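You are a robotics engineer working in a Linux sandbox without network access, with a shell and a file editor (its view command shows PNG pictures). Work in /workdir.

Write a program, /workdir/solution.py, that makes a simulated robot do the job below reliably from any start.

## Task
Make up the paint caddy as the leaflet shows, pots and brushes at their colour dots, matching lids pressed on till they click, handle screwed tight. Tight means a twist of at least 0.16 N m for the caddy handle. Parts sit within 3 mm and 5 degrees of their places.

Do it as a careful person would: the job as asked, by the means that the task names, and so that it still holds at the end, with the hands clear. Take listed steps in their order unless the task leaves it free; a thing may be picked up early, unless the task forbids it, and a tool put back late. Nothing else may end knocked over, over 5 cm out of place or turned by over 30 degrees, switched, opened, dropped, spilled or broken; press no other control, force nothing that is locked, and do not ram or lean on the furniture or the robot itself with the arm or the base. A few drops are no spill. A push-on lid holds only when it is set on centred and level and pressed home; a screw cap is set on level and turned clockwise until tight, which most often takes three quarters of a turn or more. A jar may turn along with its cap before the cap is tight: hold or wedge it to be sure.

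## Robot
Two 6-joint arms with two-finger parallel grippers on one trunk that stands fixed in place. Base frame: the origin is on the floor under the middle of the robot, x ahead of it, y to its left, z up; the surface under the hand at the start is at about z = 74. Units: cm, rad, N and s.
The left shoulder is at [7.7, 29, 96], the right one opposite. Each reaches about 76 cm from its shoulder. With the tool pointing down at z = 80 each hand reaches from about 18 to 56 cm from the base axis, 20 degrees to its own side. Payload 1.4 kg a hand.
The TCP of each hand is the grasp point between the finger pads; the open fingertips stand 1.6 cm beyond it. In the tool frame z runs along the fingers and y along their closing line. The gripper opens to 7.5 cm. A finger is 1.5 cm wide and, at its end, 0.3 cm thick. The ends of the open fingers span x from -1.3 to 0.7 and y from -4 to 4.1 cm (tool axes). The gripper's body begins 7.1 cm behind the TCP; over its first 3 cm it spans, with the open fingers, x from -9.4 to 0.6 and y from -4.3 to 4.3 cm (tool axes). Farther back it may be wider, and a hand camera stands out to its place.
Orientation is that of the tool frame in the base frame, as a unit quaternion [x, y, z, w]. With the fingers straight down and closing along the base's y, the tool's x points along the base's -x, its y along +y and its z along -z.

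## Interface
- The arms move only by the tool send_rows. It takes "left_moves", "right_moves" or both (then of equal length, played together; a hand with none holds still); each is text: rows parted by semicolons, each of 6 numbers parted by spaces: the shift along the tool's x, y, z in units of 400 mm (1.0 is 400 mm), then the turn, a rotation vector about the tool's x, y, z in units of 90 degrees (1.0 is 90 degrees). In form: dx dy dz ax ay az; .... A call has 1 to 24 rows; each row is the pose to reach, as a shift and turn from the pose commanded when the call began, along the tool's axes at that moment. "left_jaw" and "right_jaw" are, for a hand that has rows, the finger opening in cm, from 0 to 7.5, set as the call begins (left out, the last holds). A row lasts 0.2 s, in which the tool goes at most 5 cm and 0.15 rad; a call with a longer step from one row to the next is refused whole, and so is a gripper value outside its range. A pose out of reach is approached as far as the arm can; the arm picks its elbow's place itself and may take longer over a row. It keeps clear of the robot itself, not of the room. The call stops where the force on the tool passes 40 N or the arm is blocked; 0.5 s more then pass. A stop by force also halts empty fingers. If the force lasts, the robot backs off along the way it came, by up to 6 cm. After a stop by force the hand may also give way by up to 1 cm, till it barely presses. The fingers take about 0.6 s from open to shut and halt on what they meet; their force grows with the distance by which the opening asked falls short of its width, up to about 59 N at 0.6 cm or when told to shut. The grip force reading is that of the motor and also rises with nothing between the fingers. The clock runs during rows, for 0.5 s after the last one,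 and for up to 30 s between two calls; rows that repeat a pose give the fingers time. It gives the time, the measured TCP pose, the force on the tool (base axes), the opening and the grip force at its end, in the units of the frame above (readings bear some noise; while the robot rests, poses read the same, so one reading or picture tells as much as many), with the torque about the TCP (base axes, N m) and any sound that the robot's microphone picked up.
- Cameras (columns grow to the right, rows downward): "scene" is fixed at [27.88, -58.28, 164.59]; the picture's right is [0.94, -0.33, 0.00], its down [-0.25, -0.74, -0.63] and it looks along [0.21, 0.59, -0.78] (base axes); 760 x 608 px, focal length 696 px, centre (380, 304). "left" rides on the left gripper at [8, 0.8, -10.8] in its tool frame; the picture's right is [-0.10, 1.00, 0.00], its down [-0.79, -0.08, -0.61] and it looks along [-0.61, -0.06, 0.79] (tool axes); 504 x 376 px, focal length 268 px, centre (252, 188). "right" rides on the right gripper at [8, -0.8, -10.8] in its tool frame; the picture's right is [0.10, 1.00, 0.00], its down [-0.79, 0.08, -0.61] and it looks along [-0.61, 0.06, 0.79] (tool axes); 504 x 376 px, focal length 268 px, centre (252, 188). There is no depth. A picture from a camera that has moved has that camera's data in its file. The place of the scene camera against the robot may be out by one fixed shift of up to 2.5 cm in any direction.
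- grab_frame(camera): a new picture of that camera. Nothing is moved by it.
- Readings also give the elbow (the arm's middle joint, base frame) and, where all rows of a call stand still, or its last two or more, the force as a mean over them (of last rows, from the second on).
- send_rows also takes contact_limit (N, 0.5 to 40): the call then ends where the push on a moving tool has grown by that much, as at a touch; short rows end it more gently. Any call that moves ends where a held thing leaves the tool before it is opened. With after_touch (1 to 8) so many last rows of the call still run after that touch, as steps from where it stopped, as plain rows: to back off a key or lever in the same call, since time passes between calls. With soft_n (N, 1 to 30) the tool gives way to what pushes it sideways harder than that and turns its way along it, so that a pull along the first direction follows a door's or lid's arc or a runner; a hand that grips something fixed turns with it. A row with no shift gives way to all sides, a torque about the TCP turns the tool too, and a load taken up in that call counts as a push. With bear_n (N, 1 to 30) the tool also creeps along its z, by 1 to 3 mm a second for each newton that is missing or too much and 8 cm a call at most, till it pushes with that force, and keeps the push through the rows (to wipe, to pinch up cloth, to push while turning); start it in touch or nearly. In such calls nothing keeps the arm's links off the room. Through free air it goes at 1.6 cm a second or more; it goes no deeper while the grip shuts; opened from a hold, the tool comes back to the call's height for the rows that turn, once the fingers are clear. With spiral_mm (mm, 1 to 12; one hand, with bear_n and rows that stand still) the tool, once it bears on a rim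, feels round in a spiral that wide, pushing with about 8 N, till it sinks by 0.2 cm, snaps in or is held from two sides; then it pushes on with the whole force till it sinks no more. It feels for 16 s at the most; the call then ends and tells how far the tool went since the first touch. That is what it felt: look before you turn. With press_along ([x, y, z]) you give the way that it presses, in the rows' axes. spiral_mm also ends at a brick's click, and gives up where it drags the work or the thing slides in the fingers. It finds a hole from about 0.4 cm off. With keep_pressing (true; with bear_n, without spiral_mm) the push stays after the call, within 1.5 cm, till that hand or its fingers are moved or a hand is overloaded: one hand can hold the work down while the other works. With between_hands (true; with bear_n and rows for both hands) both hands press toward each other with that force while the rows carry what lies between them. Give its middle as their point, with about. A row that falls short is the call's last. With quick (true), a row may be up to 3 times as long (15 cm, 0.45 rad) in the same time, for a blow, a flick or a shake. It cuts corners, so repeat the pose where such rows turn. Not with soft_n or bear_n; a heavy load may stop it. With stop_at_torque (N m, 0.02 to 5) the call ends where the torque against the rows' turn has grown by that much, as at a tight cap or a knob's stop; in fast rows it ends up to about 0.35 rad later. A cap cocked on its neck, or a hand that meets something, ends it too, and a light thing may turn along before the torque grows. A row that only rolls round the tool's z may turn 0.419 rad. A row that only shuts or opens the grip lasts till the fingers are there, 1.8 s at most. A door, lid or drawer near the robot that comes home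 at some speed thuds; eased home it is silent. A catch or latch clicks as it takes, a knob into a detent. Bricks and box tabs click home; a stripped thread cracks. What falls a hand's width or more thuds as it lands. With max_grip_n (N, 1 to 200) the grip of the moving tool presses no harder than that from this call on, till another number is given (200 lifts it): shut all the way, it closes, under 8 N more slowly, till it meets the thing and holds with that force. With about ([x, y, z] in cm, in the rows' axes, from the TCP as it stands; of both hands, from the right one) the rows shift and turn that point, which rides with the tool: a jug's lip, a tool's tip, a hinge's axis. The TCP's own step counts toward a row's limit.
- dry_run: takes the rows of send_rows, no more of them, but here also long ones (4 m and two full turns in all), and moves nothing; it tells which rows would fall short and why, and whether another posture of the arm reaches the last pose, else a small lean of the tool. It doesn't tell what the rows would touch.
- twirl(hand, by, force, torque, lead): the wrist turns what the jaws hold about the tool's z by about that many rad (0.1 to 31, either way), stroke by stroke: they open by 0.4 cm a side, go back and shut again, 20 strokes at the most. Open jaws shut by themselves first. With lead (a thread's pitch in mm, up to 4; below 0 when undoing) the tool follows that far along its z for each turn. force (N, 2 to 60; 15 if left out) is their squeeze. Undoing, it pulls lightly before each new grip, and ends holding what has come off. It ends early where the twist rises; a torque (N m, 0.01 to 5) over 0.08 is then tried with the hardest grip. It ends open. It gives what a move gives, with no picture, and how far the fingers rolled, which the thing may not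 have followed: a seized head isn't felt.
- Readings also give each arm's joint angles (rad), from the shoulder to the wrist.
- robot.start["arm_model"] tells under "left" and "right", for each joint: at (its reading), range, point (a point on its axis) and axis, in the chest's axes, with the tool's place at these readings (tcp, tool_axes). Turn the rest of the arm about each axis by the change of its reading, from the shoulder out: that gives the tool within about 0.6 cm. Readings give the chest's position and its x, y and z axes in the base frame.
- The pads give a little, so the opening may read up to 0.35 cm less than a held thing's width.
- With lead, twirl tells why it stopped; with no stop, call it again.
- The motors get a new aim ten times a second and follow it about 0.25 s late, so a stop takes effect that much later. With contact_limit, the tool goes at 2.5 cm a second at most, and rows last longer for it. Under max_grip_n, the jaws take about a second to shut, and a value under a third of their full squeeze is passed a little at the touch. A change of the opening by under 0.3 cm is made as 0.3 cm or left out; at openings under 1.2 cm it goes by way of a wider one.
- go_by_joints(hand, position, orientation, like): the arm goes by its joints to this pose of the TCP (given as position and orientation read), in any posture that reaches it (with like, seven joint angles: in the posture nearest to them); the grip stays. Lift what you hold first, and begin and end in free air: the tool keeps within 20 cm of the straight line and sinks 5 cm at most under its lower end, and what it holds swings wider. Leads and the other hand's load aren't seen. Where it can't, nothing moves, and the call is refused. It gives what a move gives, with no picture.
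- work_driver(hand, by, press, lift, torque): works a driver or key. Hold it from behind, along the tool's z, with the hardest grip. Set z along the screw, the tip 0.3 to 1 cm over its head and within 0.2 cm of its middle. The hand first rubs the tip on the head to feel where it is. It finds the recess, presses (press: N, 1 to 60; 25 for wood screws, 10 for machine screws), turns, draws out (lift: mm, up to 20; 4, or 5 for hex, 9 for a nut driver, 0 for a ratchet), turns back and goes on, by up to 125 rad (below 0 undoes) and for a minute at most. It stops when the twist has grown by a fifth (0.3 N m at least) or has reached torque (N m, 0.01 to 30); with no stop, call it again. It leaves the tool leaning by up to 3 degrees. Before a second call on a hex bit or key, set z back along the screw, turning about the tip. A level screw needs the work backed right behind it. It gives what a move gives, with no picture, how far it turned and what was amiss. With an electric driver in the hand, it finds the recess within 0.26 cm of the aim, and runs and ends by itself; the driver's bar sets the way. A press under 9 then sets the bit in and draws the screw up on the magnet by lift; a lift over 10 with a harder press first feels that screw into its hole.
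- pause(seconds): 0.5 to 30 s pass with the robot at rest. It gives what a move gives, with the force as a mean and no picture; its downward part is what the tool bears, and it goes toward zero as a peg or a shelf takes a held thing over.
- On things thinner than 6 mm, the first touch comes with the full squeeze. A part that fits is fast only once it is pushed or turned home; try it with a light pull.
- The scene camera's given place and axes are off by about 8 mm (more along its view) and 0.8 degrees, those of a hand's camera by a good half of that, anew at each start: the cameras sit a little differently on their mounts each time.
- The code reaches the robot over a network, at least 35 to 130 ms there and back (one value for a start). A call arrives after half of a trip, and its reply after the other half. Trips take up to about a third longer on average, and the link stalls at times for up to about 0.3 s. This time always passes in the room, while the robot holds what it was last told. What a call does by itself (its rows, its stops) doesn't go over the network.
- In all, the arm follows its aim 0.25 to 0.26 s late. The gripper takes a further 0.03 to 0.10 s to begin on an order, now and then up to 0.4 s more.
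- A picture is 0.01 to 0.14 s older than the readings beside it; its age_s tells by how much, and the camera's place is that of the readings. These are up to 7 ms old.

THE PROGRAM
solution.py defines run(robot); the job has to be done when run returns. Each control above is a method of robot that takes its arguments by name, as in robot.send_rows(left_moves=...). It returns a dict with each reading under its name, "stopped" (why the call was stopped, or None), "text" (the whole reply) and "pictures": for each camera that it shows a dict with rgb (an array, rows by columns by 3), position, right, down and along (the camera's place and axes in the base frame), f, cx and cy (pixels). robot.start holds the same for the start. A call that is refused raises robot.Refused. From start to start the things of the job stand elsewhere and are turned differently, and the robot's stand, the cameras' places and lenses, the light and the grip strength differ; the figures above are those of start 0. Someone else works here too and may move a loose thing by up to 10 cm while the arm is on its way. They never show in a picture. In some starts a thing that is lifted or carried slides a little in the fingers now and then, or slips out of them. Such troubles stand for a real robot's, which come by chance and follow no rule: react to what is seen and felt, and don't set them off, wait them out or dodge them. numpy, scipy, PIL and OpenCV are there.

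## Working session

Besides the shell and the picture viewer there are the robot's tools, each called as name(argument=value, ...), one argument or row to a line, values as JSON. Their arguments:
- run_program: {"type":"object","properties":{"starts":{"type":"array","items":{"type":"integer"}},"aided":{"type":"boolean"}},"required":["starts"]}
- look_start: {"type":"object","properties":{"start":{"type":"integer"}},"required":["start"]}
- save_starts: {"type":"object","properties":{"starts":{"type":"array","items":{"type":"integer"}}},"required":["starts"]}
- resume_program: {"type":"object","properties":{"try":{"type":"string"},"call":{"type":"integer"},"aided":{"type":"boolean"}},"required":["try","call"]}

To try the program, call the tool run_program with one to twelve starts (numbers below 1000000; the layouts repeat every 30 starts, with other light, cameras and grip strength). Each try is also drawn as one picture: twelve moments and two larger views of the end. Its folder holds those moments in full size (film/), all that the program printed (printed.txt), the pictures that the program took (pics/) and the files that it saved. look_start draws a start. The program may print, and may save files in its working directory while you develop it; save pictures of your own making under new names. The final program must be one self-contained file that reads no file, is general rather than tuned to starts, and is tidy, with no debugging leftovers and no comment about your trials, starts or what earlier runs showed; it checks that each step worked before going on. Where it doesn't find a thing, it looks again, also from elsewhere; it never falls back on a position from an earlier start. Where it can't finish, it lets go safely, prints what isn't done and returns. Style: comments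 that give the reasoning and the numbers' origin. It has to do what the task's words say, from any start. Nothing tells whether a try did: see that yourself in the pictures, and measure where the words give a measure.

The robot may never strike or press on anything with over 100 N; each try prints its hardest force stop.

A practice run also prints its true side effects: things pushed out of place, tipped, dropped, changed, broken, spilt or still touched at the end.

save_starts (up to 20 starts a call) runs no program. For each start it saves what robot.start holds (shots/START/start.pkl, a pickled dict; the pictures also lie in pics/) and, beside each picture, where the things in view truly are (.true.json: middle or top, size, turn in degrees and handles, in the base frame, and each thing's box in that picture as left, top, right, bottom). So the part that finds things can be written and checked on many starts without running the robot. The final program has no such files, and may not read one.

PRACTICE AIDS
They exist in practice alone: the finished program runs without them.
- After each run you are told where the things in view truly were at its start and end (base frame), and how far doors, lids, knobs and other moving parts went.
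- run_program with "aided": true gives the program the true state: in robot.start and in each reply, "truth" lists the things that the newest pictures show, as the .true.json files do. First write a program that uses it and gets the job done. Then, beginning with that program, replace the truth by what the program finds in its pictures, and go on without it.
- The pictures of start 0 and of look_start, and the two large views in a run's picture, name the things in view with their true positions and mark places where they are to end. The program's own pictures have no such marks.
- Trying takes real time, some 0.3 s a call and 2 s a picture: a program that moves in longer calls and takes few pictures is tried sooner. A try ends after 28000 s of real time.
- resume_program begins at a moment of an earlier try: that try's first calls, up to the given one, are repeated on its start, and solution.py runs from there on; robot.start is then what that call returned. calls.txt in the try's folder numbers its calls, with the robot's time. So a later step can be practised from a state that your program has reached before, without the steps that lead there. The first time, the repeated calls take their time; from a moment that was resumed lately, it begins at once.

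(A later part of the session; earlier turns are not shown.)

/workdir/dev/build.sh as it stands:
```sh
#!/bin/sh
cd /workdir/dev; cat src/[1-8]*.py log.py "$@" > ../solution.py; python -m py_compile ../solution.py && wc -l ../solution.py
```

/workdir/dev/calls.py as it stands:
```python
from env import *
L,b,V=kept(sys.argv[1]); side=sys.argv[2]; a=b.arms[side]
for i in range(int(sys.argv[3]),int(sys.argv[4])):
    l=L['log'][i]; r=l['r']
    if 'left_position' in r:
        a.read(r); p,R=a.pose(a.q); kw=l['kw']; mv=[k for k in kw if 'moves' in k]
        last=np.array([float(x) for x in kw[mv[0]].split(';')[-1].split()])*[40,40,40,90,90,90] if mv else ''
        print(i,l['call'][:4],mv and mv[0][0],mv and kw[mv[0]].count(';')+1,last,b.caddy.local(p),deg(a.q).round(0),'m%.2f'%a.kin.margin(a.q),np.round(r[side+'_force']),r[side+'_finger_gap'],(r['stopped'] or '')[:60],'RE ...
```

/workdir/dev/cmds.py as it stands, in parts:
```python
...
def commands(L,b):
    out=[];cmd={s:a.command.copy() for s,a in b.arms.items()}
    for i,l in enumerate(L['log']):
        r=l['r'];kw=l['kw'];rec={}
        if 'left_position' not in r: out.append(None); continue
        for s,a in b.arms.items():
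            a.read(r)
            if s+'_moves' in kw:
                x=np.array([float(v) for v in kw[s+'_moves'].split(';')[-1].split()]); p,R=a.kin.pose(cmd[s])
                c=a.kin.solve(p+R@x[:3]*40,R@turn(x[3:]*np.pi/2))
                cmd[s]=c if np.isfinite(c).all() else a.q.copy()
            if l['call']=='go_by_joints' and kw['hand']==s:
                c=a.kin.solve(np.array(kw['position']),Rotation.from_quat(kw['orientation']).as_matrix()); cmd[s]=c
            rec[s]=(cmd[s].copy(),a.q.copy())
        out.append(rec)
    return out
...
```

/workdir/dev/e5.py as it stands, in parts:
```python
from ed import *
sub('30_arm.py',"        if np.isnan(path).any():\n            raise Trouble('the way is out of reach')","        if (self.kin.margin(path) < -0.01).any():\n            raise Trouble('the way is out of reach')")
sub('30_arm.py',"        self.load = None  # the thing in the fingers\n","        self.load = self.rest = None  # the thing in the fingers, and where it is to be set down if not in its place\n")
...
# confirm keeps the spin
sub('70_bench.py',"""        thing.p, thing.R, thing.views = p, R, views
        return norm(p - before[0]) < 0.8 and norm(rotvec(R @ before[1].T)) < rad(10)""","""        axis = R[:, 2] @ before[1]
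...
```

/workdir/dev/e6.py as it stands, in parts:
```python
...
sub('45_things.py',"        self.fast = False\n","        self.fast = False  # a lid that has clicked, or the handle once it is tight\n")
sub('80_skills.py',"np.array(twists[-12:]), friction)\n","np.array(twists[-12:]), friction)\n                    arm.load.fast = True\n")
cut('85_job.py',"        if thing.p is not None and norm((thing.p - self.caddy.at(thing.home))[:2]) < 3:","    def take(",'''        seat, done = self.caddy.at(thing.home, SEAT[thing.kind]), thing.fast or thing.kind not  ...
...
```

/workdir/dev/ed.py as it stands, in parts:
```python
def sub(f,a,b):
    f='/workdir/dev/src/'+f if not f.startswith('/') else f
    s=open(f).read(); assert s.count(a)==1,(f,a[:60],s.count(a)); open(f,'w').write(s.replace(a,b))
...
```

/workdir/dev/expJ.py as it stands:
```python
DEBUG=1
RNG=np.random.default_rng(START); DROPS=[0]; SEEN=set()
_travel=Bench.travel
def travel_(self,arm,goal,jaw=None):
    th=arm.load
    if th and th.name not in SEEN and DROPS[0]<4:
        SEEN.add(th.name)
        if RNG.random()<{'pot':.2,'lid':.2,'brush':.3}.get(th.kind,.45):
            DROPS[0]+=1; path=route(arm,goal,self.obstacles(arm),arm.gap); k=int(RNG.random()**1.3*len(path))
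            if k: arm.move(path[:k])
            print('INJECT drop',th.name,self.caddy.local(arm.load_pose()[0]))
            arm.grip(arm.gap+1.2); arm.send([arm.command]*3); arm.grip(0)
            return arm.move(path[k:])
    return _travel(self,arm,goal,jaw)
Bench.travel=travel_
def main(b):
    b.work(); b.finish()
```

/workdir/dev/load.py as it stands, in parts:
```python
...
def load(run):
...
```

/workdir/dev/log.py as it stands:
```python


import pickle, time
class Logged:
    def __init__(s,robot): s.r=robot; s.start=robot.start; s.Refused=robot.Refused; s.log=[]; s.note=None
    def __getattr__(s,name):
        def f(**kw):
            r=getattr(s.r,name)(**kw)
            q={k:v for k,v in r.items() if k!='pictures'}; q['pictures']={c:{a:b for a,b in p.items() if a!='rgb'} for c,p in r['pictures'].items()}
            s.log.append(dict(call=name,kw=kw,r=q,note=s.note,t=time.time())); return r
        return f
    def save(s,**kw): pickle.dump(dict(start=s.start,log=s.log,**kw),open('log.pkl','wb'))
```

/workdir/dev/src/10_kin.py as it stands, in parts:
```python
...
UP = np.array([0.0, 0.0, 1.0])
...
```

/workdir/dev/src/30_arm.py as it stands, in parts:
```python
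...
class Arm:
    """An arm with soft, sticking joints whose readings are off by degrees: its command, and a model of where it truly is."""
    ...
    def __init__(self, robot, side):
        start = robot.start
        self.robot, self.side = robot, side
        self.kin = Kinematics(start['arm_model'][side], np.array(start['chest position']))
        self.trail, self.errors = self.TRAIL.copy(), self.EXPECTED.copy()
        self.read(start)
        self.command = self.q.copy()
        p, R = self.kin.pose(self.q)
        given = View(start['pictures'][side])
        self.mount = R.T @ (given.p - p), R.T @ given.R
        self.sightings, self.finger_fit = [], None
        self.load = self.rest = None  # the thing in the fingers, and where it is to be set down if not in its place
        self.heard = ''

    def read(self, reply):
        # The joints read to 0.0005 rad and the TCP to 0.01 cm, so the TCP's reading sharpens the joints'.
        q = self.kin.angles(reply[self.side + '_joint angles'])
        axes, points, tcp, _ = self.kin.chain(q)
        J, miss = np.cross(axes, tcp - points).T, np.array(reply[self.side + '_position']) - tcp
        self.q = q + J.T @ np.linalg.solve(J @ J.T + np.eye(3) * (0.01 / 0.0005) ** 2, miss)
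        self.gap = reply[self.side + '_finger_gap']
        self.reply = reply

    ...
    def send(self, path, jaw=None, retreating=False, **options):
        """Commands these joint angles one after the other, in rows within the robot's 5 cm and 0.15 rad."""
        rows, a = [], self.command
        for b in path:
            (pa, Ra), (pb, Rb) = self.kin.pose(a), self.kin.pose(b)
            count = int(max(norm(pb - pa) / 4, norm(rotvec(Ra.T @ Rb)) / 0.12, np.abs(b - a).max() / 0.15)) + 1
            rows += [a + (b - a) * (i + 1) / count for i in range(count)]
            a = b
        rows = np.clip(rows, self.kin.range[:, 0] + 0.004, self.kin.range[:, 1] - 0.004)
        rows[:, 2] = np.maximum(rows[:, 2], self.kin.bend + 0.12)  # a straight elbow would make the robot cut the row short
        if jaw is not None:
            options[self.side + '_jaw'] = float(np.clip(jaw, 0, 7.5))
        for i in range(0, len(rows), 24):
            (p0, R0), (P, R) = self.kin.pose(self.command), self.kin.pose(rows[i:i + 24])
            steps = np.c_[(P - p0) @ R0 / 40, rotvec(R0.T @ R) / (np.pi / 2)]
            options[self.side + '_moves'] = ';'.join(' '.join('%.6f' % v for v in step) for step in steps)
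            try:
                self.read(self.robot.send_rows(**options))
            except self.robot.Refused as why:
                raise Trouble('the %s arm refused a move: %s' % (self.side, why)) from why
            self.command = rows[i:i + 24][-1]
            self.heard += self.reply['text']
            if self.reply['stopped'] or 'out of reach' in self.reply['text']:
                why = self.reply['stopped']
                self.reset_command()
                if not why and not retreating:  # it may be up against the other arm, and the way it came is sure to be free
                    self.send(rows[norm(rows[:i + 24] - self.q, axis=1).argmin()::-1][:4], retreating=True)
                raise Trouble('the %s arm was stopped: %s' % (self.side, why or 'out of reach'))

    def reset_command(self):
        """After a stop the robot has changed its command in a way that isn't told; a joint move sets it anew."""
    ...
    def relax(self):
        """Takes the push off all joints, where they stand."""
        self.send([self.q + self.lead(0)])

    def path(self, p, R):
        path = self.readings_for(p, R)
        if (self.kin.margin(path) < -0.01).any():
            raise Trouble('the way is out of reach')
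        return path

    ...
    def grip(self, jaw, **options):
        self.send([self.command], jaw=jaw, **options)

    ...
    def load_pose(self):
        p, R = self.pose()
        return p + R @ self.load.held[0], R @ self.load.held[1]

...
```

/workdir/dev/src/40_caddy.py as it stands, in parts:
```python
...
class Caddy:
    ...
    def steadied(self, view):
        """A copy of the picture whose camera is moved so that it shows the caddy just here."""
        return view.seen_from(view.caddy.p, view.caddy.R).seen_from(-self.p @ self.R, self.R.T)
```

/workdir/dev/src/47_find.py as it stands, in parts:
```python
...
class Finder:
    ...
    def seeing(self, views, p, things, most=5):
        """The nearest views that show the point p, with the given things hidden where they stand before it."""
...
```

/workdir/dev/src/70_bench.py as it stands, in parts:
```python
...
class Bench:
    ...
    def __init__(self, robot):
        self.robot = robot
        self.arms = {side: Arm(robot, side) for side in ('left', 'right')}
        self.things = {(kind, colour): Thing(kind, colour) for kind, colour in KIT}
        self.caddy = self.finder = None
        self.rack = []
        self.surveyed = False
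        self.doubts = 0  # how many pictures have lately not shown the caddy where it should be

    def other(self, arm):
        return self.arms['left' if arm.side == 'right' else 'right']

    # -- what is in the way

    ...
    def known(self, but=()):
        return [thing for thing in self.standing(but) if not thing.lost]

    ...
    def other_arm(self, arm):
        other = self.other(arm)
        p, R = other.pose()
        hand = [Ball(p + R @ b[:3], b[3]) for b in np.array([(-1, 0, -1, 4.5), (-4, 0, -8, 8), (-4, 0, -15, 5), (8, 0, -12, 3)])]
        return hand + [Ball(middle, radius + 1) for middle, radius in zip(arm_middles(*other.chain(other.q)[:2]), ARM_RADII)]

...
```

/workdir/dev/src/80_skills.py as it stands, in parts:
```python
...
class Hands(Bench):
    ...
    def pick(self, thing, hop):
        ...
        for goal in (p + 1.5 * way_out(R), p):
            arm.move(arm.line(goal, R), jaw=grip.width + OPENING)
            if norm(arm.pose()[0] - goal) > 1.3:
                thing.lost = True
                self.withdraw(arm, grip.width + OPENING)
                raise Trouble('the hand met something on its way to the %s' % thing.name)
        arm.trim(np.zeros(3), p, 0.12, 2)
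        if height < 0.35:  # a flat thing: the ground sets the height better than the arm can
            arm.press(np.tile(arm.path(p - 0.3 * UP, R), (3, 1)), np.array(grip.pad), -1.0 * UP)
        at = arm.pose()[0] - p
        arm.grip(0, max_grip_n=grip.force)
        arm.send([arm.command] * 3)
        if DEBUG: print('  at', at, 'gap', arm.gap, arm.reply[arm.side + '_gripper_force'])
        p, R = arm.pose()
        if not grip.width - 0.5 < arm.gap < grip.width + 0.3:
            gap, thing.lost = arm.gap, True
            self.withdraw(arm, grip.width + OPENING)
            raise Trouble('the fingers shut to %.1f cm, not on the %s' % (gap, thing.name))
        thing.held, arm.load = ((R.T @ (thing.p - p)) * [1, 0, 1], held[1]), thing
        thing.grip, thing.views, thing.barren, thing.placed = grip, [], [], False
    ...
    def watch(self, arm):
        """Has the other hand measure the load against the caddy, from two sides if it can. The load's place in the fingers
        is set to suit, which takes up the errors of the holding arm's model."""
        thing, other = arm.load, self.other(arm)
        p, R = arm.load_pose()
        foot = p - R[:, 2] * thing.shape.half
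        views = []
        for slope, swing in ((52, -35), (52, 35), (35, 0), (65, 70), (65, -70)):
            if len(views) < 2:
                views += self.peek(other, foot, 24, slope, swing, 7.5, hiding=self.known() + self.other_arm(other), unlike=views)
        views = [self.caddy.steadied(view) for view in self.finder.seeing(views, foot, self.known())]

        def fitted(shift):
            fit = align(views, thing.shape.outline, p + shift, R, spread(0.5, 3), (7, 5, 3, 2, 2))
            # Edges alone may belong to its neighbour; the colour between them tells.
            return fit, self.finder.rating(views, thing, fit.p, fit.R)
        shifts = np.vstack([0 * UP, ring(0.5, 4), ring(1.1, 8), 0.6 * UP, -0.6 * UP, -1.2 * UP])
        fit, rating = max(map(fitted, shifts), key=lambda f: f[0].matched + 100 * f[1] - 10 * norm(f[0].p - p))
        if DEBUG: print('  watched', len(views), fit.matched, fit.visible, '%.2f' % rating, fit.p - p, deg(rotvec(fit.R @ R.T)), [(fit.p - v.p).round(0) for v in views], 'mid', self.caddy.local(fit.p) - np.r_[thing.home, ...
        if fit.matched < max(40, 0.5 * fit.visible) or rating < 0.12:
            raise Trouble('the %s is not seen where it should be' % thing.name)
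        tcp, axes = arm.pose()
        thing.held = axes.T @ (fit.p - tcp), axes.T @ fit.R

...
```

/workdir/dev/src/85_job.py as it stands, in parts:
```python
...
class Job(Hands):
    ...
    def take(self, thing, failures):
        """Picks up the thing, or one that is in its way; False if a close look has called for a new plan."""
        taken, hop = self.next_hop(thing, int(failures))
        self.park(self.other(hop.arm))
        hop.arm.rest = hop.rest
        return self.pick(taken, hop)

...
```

```bash
cd /workdir/dev; python - <<'E'
from ed import *
sub('30_arm.py',"""        self.trail, self.errors = self.TRAIL.copy(), self.EXPECTED.copy()
        self.read(start)
""","""        self.trail, self.errors = self.TRAIL.copy(), self.EXPECTED.copy()
        self.other = None
        self.read_own(start)
""")
sub('30_arm.py',"""    def read(self, reply):
        # The joints""","""    def read(self, reply):
        \"\"\"Takes the readings of both arms, since one that rests creeps on toward its command.\"\"\"
        self.read_own(reply)
        self.other.read_own(reply)

    def read_own(self, reply):
        # The joints""")
sub('30_arm.py',"""                why = self.reply['stopped']
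                self.reset_command()
""","""                why = self.reply['stopped']
                if why:  # a stop makes the measured pose the command of the resting arm too
                    self.other.command = self.other.q.copy()
                self.reset_command()
""")
sub('70_bench.py',"""        self.arms = {side: Arm(robot, side) for side in ('left', 'right')}
""","""        self.arms = {side: Arm(robot, side) for side in ('left', 'right')}
        self.arms['left'].other, self.arms['right'].other = self.arms['right'], self.arms['left']
""")
sub('70_bench.py',"""    def other(self, arm):
        return self.arms['left' if arm.side == 'right' else 'right']

""","")
sub('80_skills.py',"""np.array(grip.pad), -1.0 * UP)
        at =""","""np.array(grip.pad), -1.0 * UP)
            if arm.reply[arm.side + '_force'][2] > 11:  # fingertips that bear harder than this catch as they shut
                arm.relax()
        at =""")
sub('80_skills.py',"""        views = [self.caddy.steadied(view) for view in self.finder.seeing(views, foot, self.known())]
""","""        views = [self.caddy.steadied(view) for view in self.finder.seeing(views, foot, self.known())]
        p, R = arm.load_pose()
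""")
E
sed -i 's/self\.other(arm)/arm.other/g; s/self\.other(hop\.arm)/hop.arm.other/g' src/*.py; grep -n "self.other(" src/*.py; grep -n "a.read(r)" *.py | head; sed -i 's/a\.read(r)/a.read_own(r)/' calls.py cmds.py
python - <<'E'
# vertical force reading just before closing on lids
import sys; sys.path.insert(0,'/workdir/dev')
from env import *
F=[]
for d in sorted(glob.glob('/workdir/runs/025*')):
    L=pickle.load(open(d+'/log.pkl','rb'))['log']
    for i,l in enumerate(L):
        if l['kw'].get('max_grip_n')==30 and L[i-1]['call']=='send_rows':
            s=[k for k in l['kw'] if 'moves' in k][0].split('_')[0]
            if L[i-1]['r'][s+'_finger_gap']>5.2: F.append(L[i-1]['r'][s+'_force'][2])
print(np.sort(F))
E
```

```text
calls.py:6:        a.read(r); p,R=a.pose(a.q); kw=l['kw']; mv=[k for k in kw if 'moves' in k]
cmds.py:8:            a.read(r)
[ 0.3  0.6  0.9  1.   1.   1.1  1.1  1.1  1.2  1.2  1.2  1.2  1.3  1.3  1.4  1.4  1.4  1.6  1.6  1.7  1.8  1.8  1.8  1.9  2.   2.   2.1  2.1  2.2  2.2  2.2  2.2  2.3  2.4  2.4  2.4  2.5  2.6  2.6
  2.6  2.7  2.7  2.7  2.7  2.8  2.8  2.8  2.8  2.9  2.9  2.9  3.   3.1  3.1  3.3  3.3  3.4  4.4  4.6  6.1 10.5 12.9 16.2]
```

```bash
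cd /workdir/dev; cat src/45_things.py src/47_find.py
```

```text
# ---------------------------------------------------------------- the loose things

SILHOUETTE, RIM, FADED = range(3)


class Shape:
    """A body of revolution: convex parts, each a list of (radius, height over the middle) in cm."""

    def __init__(self, parts, rim=None, plain=None, glossy=False):
        self.parts, self.rim = parts, rim  # `rim` is a circle on top that shows as an edge inside the outline
        self.glossy = glossy
        self.plain = len(parts) if plain is None else plain  # how many parts are round enough to be fitted
        self.clouds = [np.vstack([ring(r, 48) + h * UP for r, h in part]) for part in parts]
        self.radius, self.half = np.vstack(parts).max(0)

    def above(self, height):
        """What shows of it when it stands in a hole up to that height."""
        radii, heights = np.transpose(self.parts[0])
        first = [(np.interp(height, heights, radii), height)] + [point for point in self.parts[0] if point[1] > height]
        return Shape([first] + self.parts[1:], self.rim, self.plain, self.glossy)

    def edges(self, view, p, R):
        """Points on its edges, their normals in the picture and their sorts: SILHOUETTE, RIM or FADED."""
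        polygons, found = [], []
        for cloud in self.clouds:
            P = p + cloud @ R.T
            uv = view.project(P)
            order = cv2.convexHull(uv.astype(np.float32), returnPoints=False)[:, 0]
            side = np.roll(uv[order], -1, 0) - uv[order]
            polygons.append((P[order], uv[order], unit(np.c_[side[:, 1], -side[:, 0]]), np.cumsum(norm(side, axis=1))))
        for i, (P, _, normals, arc) in enumerate(polygons[:self.plain]):
            count = int(np.clip(arc[-1] / 2.5, 20, 100))
            at = (np.arange(count) + 0.5) * arc[-1] / count
            k = np.minimum(np.searchsorted(arc, at), len(P) - 1)
            back = ((arc[k] - at) / (np.diff(arc, prepend=0)[k] + 1e-9))[:, None]
            points = P[k] * back + P[(k + 1) % len(P)] * (1 - back)
            uv, keep = view.project(points), np.ones(count, bool)
            for _, corners, outward, _ in polygons[:i] + polygons[i + 1:]:
                keep &= (uv @ outward.T - np.sum(corners * outward, 1)).max(1) > 0.3
            # Seen within 33 degrees of its axis, a glossy wall mirrors the ground and fades into it.
            faded = (self.glossy and i == 0 and unit(view.p - p) @ R[:, 2] > 0.84) & ((points - p) @ R[:, 2] < 1)
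            found.append((points[keep], normals[k][keep], np.where(faded, FADED, SILHOUETTE)[keep]))
        if self.rim:
            outward = ring(1, 40) @ R.T
            P = p + self.rim[0] * outward + self.rim[1] * R[:, 2]
            toward = unit(view.p - P)
            keep = (np.sum(toward * outward, 1) > 0.25 - 0.3 * self.glossy) & (toward @ R[:, 2] > 0.1)
            found.append((P[keep], view.normals(P, np.cross(R[:, 2], outward))[keep], np.full(keep.sum(), RIM)))
        return [np.concatenate(column) for column in zip(*found)]

    def outline(self, view, p, R):
        P, normals, sorts = self.edges(view, p, R)
        return P[sorts != FADED], normals[sorts != FADED], None


SHAPES = {
    'pot': Shape([[(1.58, -2.1), (1.79, -1.86), (1.79, 1.42)], [(1.61, 1.42), (1.61, 2.1)]], rim=(1.61, 2.1), glossy=True),
    'lid': Shape([[(1.94, -0.55), (1.96, 0.55)]], rim=(1.96, 0.55)),
    'beaker': Shape([[(2.5, -3.3), (2.5, 3.3)]], rim=(2.38, 3.3)),
    'handle': Shape([[(0.91, -5.35), (0.91, -3.4), (0.66, 0.67)], [(0.66, 0.67), (0.89, 2.88)],
                     [(0.89, 2.88), (1.56, 3.48), (1.56, 4.79), (1.11, 5.35)]]),
    'brush': Shape([[(0.28, -8.4), (0.435, -8.1), (0.435, 1.2), (0.38, 3.6)], [(0.38, 3.6), (0.8, 6.3), (0.8, 8.4)]], plain=1),
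}


SEAT = {'pot': 78.4, 'lid': 80.5, 'beaker': 79.6, 'brush': 84.0, 'handle': 83.75}  # heights of their middles when in place
SUNK = {'pot': SHAPES['pot'].above(0), 'beaker': SHAPES['beaker'].above(-1.2), 'brush': SHAPES['brush'].above(-5.4)}


def upright(axis):
    """Axes whose z lies along `axis`, by the shortest turn from upright."""
    side = np.cross(UP, axis)
    return turn(unit(side) * np.arctan2(norm(side), axis[2]))


class Thing:
    """A loose thing; p (its middle) and R (z along its axis, to its top) are None until it has been seen."""

    def __init__(self, kind, colour):
        self.kind, self.colour, self.shape = kind, colour, SHAPES[kind]
        self.name = '%s %s' % (colour, kind)
        self.size = np.hypot(self.shape.radius, self.shape.half)
        self.p = self.R = None
        self.grip = self.held = None  # in a hand: how it was taken, and its middle and axes in tool axes
        self.lost = True  # p, if any, is only where it was last
        self.views = []  # the pictures that show it at p
        self.barren = []  # spots where it seemed to be and was not
        self.missed = 0  # how many searches in a row have not found it
        self.home, self.placed = None, False  # its place on the caddy's top, and whether it is there
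        self.tries = 0  # how often it has been brought to its seat
        self.threaded = False  # the handle, from its first turn on the stud: it must not be lifted
        self.fast = False  # a lid that has clicked, or the handle once it is tight

    def lying(self, count):
        """The height of its middle and its axes when it lies on its side, for so many directions."""
        rise = 0.065 if self.kind == 'handle' else 0  # it lies on its knob and its foot
        height = {'handle': 1.27, 'brush': 0.45}.get(self.kind, self.shape.radius)
        return [(height, upright(unit(axis + rise * UP))) for axis in ring(1, count)]

    def distance(self, P):
        along = (P - self.p) @ self.R[:, 2]
        across = np.sqrt(np.maximum(length(P - self.p) ** 2 - along ** 2, 0))
        least = np.inf
        for part in self.shape.parts[-2:] if self.kind == 'pot' else self.shape.parts:
            (_, low), (radius, high) = np.min(part, 0), np.max(part, 0)
            a, b = across - radius, np.abs(along - (low + high) / 2) - (high - low) / 2
            least = np.minimum(least, np.hypot(np.maximum(a, 0), np.maximum(b, 0)) + np.minimum(np.maximum(a, b), 0))
        return least

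    def hulls(self):
        return [self.p + cloud[::3] @ self.R.T for cloud in self.shape.clouds]

    def balls(self, p, R):
        """Points on its surface as balls without radius, for a middle at p and axes R."""
        heights = np.linspace(-self.shape.half, self.shape.half, int(self.shape.half) + 2)
        radii = np.interp(heights, *np.vstack(self.shape.parts).T[::-1])
        P = np.vstack([ring(r, 8 if r > 1 else 4) + h * UP for r, h in zip(radii, heights)])
        return np.c_[p + P @ R.T, np.zeros(len(P))]


# ---------------------------------------------------------------- finding things

# Hue (degrees) and saturation of the paints in opponent colours, once the table has been made grey.
HUES = {'red': (33, 0.6), 'orange': (53, 0.52), 'yellow': (78, 0.5), 'green': (165, 0.35), 'teal': (-147, 0.33),
        'blue': (-109, 0.52), 'purple': (-58, 0.27), 'brown': (41, 0.18)}
SURE = 0.35  # the least rating at which a thing counts as seen
WORK_BOX = np.array([[-34.0, -64], [22, 56]])  # the table before the leaflet, in the caddy's axes


def ground_colours(view, caddy):
    """Samples of the mat and of the table, scaled to the mat's brightness, and of whatever stands on them."""
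    grid = np.stack(np.meshgrid(np.arange(-32, 18, 1.5), np.arange(-56, 46, 1.5), [MAT - DECK]), -1).reshape(-1, 3)
    P = caddy.p + grid @ caddy.R.T
    P = P[view.shows(view.project(P)) & (caddy.inside(P, DECK_BOX) < -1) & ((P - view.p) @ view.R[:, 2] > 2)]
    return sample(view.rgb, view.project(P)) / np.where(caddy.ground(P) == TABLE, 1.5, 1)[:, None]


class Tones:
    """A picture's colours freed from its cast and exposure: the mat, whose colour is `grey`, has brightness 1 and the table 1.5."""

    def __init__(self, view, grey):
        image = cv2.GaussianBlur(view.rgb, (0, 0), 0.8) / grey.astype(np.float32)
        opponent = image @ OPPONENT.T.astype(np.float32)
        light = image.mean(2)
        hue = deg(np.arctan2(opponent[..., 2], opponent[..., 1]))
        self.channels = np.array([light, hue, np.hypot(opponent[..., 1], opponent[..., 2]) / (1.73 * light + 0.02)], np.float16)
        dy, dx = np.gradient(opponent, axis=(0, 1))
        self.tensor = np.dstack([np.sum(dx * dx, 2), np.sum(dx * dy, 2), np.sum(dy * dy, 2)]).astype(np.float16)
        self.maps = {}

    @staticmethod
    def point(light, hue, saturation):
        return np.stack([0.3 * light, saturation * np.cos(rad(hue)), saturation * np.sin(rad(hue))], -1)

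    @classmethod
    def of(cls, colour):
        """A paint as a point in a space where like colours lie close."""
        return cls.point(0.85, *HUES[colour]) if colour in HUES else cls.point({'white': 1.7, 'black': 0.25}[colour], 0, 0)

    def at(self, uv):
        """The picture's colours as such points."""
        return self.point(*(sample(channel.astype(np.float32), uv, cv2.INTER_NEAREST) for channel in self.channels))

    def like(self, colour):
        """0 to 1 for each pixel: how well it has that colour."""
        if colour not in self.maps:
            def ramp(x, zero, one):
                return np.clip((x - zero) / (one - zero), 0, 1)
            light, hue, saturation = self.channels.astype(np.float32)
            if colour in HUES:
                like = ramp(np.abs((hue - HUES[colour][0] + 180) % 360 - 180), 16, 9) * ramp(saturation / HUES[colour][1], 0.35, 0.65)
                if colour == 'orange':  # the caddy has nearly that hue, at a saturation of 0.25
                    like *= ramp(saturation, 0.3, 0.4)
                if colour == 'brown':
                    like *= ramp(saturation, 0.48, 0.38) * ramp(light, 0.95, 0.75)
            else:
                low, high = {'black': ((0, 0.05), (0.62, 0.5)), 'grey': ((0.2, 0.3), (1.4, 1.15)),
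                             'white': ((1.1, 1.4), (9, 8)), 'shaded white': ((0.4, 0.8), (9, 8))}[colour]
                like = ramp(saturation, 0.2, 0.12) * ramp(light, *low) * ramp(light, *high)
            self.maps = dict(list(self.maps.items())[-1:] + [(colour, like)])  # only two are kept, to spare memory
        return self.maps[colour]

    def striking(self, colour):
        """What sets a thing of that colour off from its ground: the light of a white top, the dark of the beaker's mouth."""
        light = self.channels[0].astype(np.float32)
        if colour == 'white':
            return self.like(colour) * np.clip(light - 1, 0, 0.9) * 2
        return self.like(colour) * np.clip(4.5 - 5 * light, 0, 1) if colour == 'grey' else self.like(colour)

    def rate(self, view, colour, uv, normals, sorts):
        """For outlines (any leading axes): the sum of each point's evidence, 0 to 1, and how many points are in view."""
        def pick(image, offset):
            at = np.rint(uv + offset * normals).astype(int)
            return image[np.clip(at[..., 1], 0, image.shape[0] - 1), np.clip(at[..., 0], 0, image.shape[1] - 1)]
        xx, xy, yy = np.moveaxis(pick(self.tensor, 0).astype(np.float32), -1, 0)
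        across = xx * normals[:, 0] ** 2 + 2 * xy * normals[:, 0] * normals[:, 1] + yy * normals[:, 1] ** 2
        edge = np.sqrt(np.maximum(3 * across - 2 * (xx + yy), 0))  # nothing for an edge over 35 degrees askew
        like = self.like('shaded white' if colour == 'white' else colour)
        value = np.where(sorts == FADED, 0.55, edge / (edge + 0.012) * pick(like, -2.5))
        if colour not in ('white', 'grey'):  # these two are also the colours of the ground
            value = value * (1 - 0.7 * (sorts != RIM) * pick(like, 2.5))
        shown = view.shows(uv)
        return np.sum(value * shown, -1), shown.sum(-1)


class Finder:
    """Finds things by colour and outline in pictures whose cameras' places are known."""

    def __init__(self, caddy, views):
        self.caddy = caddy
        self.grey = {arm: np.median(np.vstack([ground_colours(view, caddy) for view in views if view.arm is arm]), 0)
                     for arm in {view.arm for view in views}}

    def tones(self, view):
        if not hasattr(view, 'tones'):
            # A camera keeps its colour cast, but the brightness changes by up to a fifth with the line of sight.
            ground = ground_colours(view, self.caddy) / self.grey[view.arm]
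            light = ground.mean(1)[(np.ptp(ground, axis=1) < 0.1 * ground.mean(1)) & (ground.mean(1) > 0.4)]
            view.tones = Tones(view, self.grey[view.arm] * (np.clip(np.median(light), 0.8, 1.25) if len(light) > 8 else 1))
        return view.tones

    def spots(self, view, thing, near, radius):
        """Up to four points, at about the thing's height, where the picture has a blob of its colour and size."""
        cell, height = 0.35, {'brush': MAT + 7.5, 'beaker': MAT + 6}.get(thing.kind, MAT + thing.shape.half * 0.5)
        axis = np.arange(-radius - 8, radius + 8, cell)
        P = np.stack(np.meshgrid(near[0] + axis, near[1] + axis, [height]), -1)[:, :, 0]
        uv = view.project(P)
        shown = view.shows(uv) & ((P - view.p) @ view.R[:, 2] > 3)
        flat = sample(self.tones(view).striking(thing.colour), uv) * shown

        def mean(cm):
            return cv2.GaussianBlur(flat, (0, 0), cm / cell) / (cv2.GaussianBlur(shown.astype(np.float32), (0, 0), cm / cell) + 0.05)
        size = 1.8 if thing.kind in ('brush', 'handle') else 1.1
        blob = mean(size) - mean(2.2 * size)
        peak = (blob == ndimage.maximum_filter(blob, 9)) & (blob > 0.035) & shown & (norm(P[..., :2] - near[:2], axis=-1) < radius + 4)
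        peak &= (self.caddy.inside(P, WORK_BOX) > 0) & (norm(P - view.p, axis=-1) < 55)
        return P[peak][np.argsort(-blob[peak])[:4]]

    def stances(self, thing, view, spot):
        """The ways in which the thing may rest about that spot: middle and axes."""
        shape, ray = thing.shape, spot - view.p

        def rest(R, height, anchor=0.0):
            # `anchor` is the place along its axis of what the spot shows.
            point = spot
            for _ in range(2):
                point = view.p + ray * (self.caddy.ground(point) + height + anchor * R[2, 2] - view.p[2]) / ray[2]
            return point - anchor * R[:, 2], R
        anchor = {'beaker': 3.0, 'brush': -0.9}.get(thing.kind, 0)
        found = [rest(np.eye(3), shape.half, anchor)]
        p = found[0][0]
        if thing.kind in ('pot', 'lid', 'beaker') and -shape.radius - 2 < self.caddy.inside(p, MAT_BOX) < 1.5:
            # Half on the mat, it leans away from it by 13 to 28 degrees.
            away = min((self.caddy.mat[1] @ v for v in ring(1, 4)), key=lambda v: self.caddy.inside(p + v, MAT_BOX))
            found.append((view.p + ray * (MAT + shape.half - 0.3 - view.p[2]) / ray[2], upright(unit(UP + 0.36 * away))))
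        if self.caddy.inside(p, DECK_BOX) > -2:
            found.append(rest(np.eye(3), SEAT[thing.kind] - DECK, anchor))
        if thing.kind != 'lid':
            found += [rest(R, height, -2.4 * (thing.kind == 'brush')) for height, R in thing.lying({'handle': 24, 'brush': 36}.get(thing.kind, 12))]
        return found

    def shape(self, thing, p, R):
        """What shows of the thing at that pose: a brush can only stand in a hole."""
        standing = R[2, 2] > 0.95
        in_well = self.caddy.inside(p, DECK_BOX) > 0 and p[2] - thing.shape.half < DECK - 1
        return SUNK[thing.kind] if standing and (thing.kind == 'brush' or thing.kind in SUNK and in_well) else thing.shape

    def guesses(self, view, thing, spot):
        """The three stances whose outlines, shifted about the spot, suit the picture best."""
        scale = view.f / ((spot - view.p) @ view.R[:, 2])
        steps = np.linspace(-1, 1, 17) * np.clip(0.45 * thing.shape.half, 1.8, 2.4) * scale
        shifts = np.stack(np.meshgrid(steps, steps), -1).reshape(-1, 1, 2)
        found = []
        for p, R in self.stances(thing, view, spot):
            P, normals, sorts = self.shape(thing, p, R).edges(view, p, R)
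            some = slice(None, None, len(P) // 30 + 1)
            value, count = self.tones(view).rate(view, thing.colour, view.project(P[some]) + shifts, normals[some], sorts[some])
            value = value / (count + 0.15 * len(P[some]) + 1)
            ray = view.R @ np.r_[(view.project(p) + shifts[value.argmax(), 0] - view.centre) / view.f, 1]
            found.append((value.max() + 0.05 * (R[2, 2] > 0.8), view.p + ray * (p[2] - view.p[2]) / ray[2], R))
        return [f for f in sorted(found, key=lambda f: -f[0])[:3] if f[0] > 0.3]

    def rating(self, views, thing, p, R):
        """The evidence for the thing at that pose, 0 to 1; few points in view count as little evidence."""
        total, count, white = 0, 12, []
        for view in views:
            P, normals, sorts = self.shape(thing, p, R).edges(view, p, R)
            value, shown = self.tones(view).rate(view, thing.colour, view.project(P), normals, sorts)
            total, count = total + value, count + shown
            crown = view.project(p + ring(0.7, 6) + UP * (thing.shape.half if R[2, 2] > 0.7 else thing.shape.radius))
            white += list(sample(view.tones.like('white'), crown[view.shows(crown)]))
        # A white thing's walls are as grey as the mat; only what faces up is surely bright.
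        return total / count * (np.mean(white or 0) if thing.colour == 'white' else 1)

    def seeing(self, views, p, things, most=5):
        """The nearest views that show the point p, with the given things hidden where they stand before it."""
        views = [v for v in views if (p - v.p) @ v.R[:, 2] > 4 and v.shows(v.project(p + ring(1.5, 6) @ v.R.T)).sum() >= 2]
        views = sorted(views, key=lambda v: norm(p - v.p))[:most]
        deck = Box(self.caddy.p, self.caddy.R, (*DECK_BOX[0], MAT - DECK), (*DECK_BOX[1], 0)).hulls()
        for view in views:
            self.tones(view)
        return [v.covered([hull for t in things if norm((t.p - v.p)[:2]) < norm((p - v.p)[:2]) for hull in t.hulls()]
                          + (deck if self.behind_deck(v.p, p) else [])) for v in views]

    def behind_deck(self, eye, p):
        return self.caddy.inside(p, DECK_BOX) < 0 < self.caddy.inside(eye + (p - eye) * np.linspace(0, 1, 30)[:, None], DECK_BOX).max()

    def unsteady(self, thing, p, R):
        """1 if the thing could not stay like that at the mat's edge, else 0."""
        if thing.kind in ('brush', 'handle') or R[2, 2] < 0.7 or self.caddy.inside(p, DECK_BOX) > -2:
            return 0
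        out = -self.caddy.inside(p, MAT_BOX)
        return int(0.5 < out < thing.shape.radius - 0.6 if R[2, 2] > 0.99 else not -0.3 < out < thing.shape.radius + 0.6)

    def refine(self, views, thing, p, R, others, loose=1.0, expected=False):
        """Fits the thing from that pose on: its score, middle and axes. What stands level on the ground stays so."""
        seeing = self.seeing(views, p, others)
        tilt, sink = (0.5, 0.15) if R[2, 2] > 0.999 else (5, 0.25)
        fit = align(seeing, self.shape(thing, p, R).outline, p, R, spread((loose, loose, sink), (tilt, tilt, 12)), (7, 5, 3, 2))
        # The share of edges found within a pixel tells stances apart more sharply than the rating does.
        share = fit.matched / (fit.visible + 3)
        score = self.rating(seeing, thing, fit.p, fit.R) * (0.65 + 0.5 * share)
        if expected:  # gloss may hide its colour, but bare ground never offers more than about half of its edges
            score = max(score, 1.5 * (share - 0.45))
        return score + 0.04 * (R[2, 2] > 0.999) - 0.12 * self.unsteady(thing, fit.p, fit.R), fit.p, fit.R

    def follow(self, view, thing, others):
        """The best fit near where the thing is expected, which the arm's model may miss by a centimetre in the picture."""
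        best = (-np.inf,)
        for shift in np.vstack([0 * UP, ring(0.6, 4) @ view.R.T, ring(1.2, 6) @ view.R.T]):
            best = max(best, self.refine([view], thing, thing.p + shift, thing.R, others, 0.5, True), key=lambda fit: fit[0])
            if best[0] > 0.7:
                break
        return best

    def candidates(self, views, thing, near, radius, others):
        """The best pose that the thing may have at each of up to four spots within `radius` of `near`."""
        guesses = []
        for view in views:
            self.tones(view)
            view = view.covered([hull for t in others for hull in t.hulls()])
            guesses += [guess for spot in self.spots(view, thing, near, radius) for guess in self.guesses(view, thing, spot)]
        groups = []
        for _, p, R in sorted(guesses, key=lambda guess: -guess[0]):
            group = next((group for group in groups if norm(p - group[0][0]) < 3.5), None)
            if group is None:
                groups.append([(p, R)])
            elif len(group) < 5 and not any(norm(p - q) < 0.6 and R[:, 2] @ axes[:, 2] > 0.97 for q, axes in group):
                group.append((p, R))
        found = []
        for group in groups[:4]:
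            best = max((self.refine(views, thing, p, R, others) for p, R in group), key=lambda fit: fit[0])
            _, p, R = best
            rivals = [(p, upright(R[:, 2] * [-1, -1, 1]))] if R[2, 2] < 0.7 else []  # which end is its top?
            if thing.kind in ('pot', 'lid') and R[2, 2] < 0.99:
                rivals += [(np.r_[q[:2], self.caddy.ground(q) + thing.shape.half], np.eye(3)) for q in (p, p + R[:, 2] * thing.shape.half)]
            found.append(max([best] + [self.refine(views, thing, *rival, others) for rival in rivals], key=lambda fit: fit[0]))
        return [fit for fit in found if fit[0] > SURE and norm((fit[1] - near)[:2]) < radius and self.caddy.inside(fit[1], WORK_BOX) > 0
                and all(t.distance(fit[1]) > 0.15 for t in others) and all(norm(fit[1] - spot) > 1.5 for spot in thing.barren)]

    def assign(self, views, wanted, near, radius, known, sure=SURE):
        """Gives the wanted things their poses and returns those that were not found."""
        known = list(known)
        # Paints first: they are the surest, and then hide what lies behind them.
        for colour in ('red', 'yellow', 'green', 'blue', 'orange', 'purple', 'teal', 'black', 'white', 'grey', 'brown'):
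            group = [thing for thing in wanted if thing.colour == colour]
            options = [self.candidates(views, thing, near, radius, known) + [(sure, None, None)] for thing in group]
            # A pot and its lid look alike from above, so they are given their spots together.
            choices = [choice for choice in itertools.product(*options)
                       if all(a[1] is None or b[1] is None or norm((a[1] - b[1])[:2]) > 3 for a, b in itertools.combinations(choice, 2))]
            for thing, (rating, p, R) in zip(group, max(choices, key=lambda choice: sum(fit[0] for fit in choice))):
                if p is not None:
                    thing.p, thing.R, thing.views = p, R, self.seeing(views, p, known)
                    thing.lost, thing.missed = False, 0
                    if DEBUG: print('  found', thing.name, '%.2f' % rating, self.caddy.local(p), R[:, 2]); thing.rating = rating
                    known.append(thing)
        return [thing for thing in wanted if thing not in known]


PAINTS = ('red', 'yellow', 'white', 'black', 'green', 'blue')
BRUSHES = ('orange', 'purple', 'teal')
KIT = ([('pot', c) for c in PAINTS] + [('lid', c) for c in PAINTS] + [('brush', c) for c in BRUSHES]
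       + [('beaker', 'grey'), ('handle', 'brown')])
```

```bash
cd /workdir/dev; rm -rf /workdir/runs/019* /workdir/runs/020* /workdir/runs/022*; df -h /workdir | tail -1; ./build.sh aid.py expJ.py
```

```text
/dev/vda        252G  4.0G   78G   5% /
2245 ../solution.py
```

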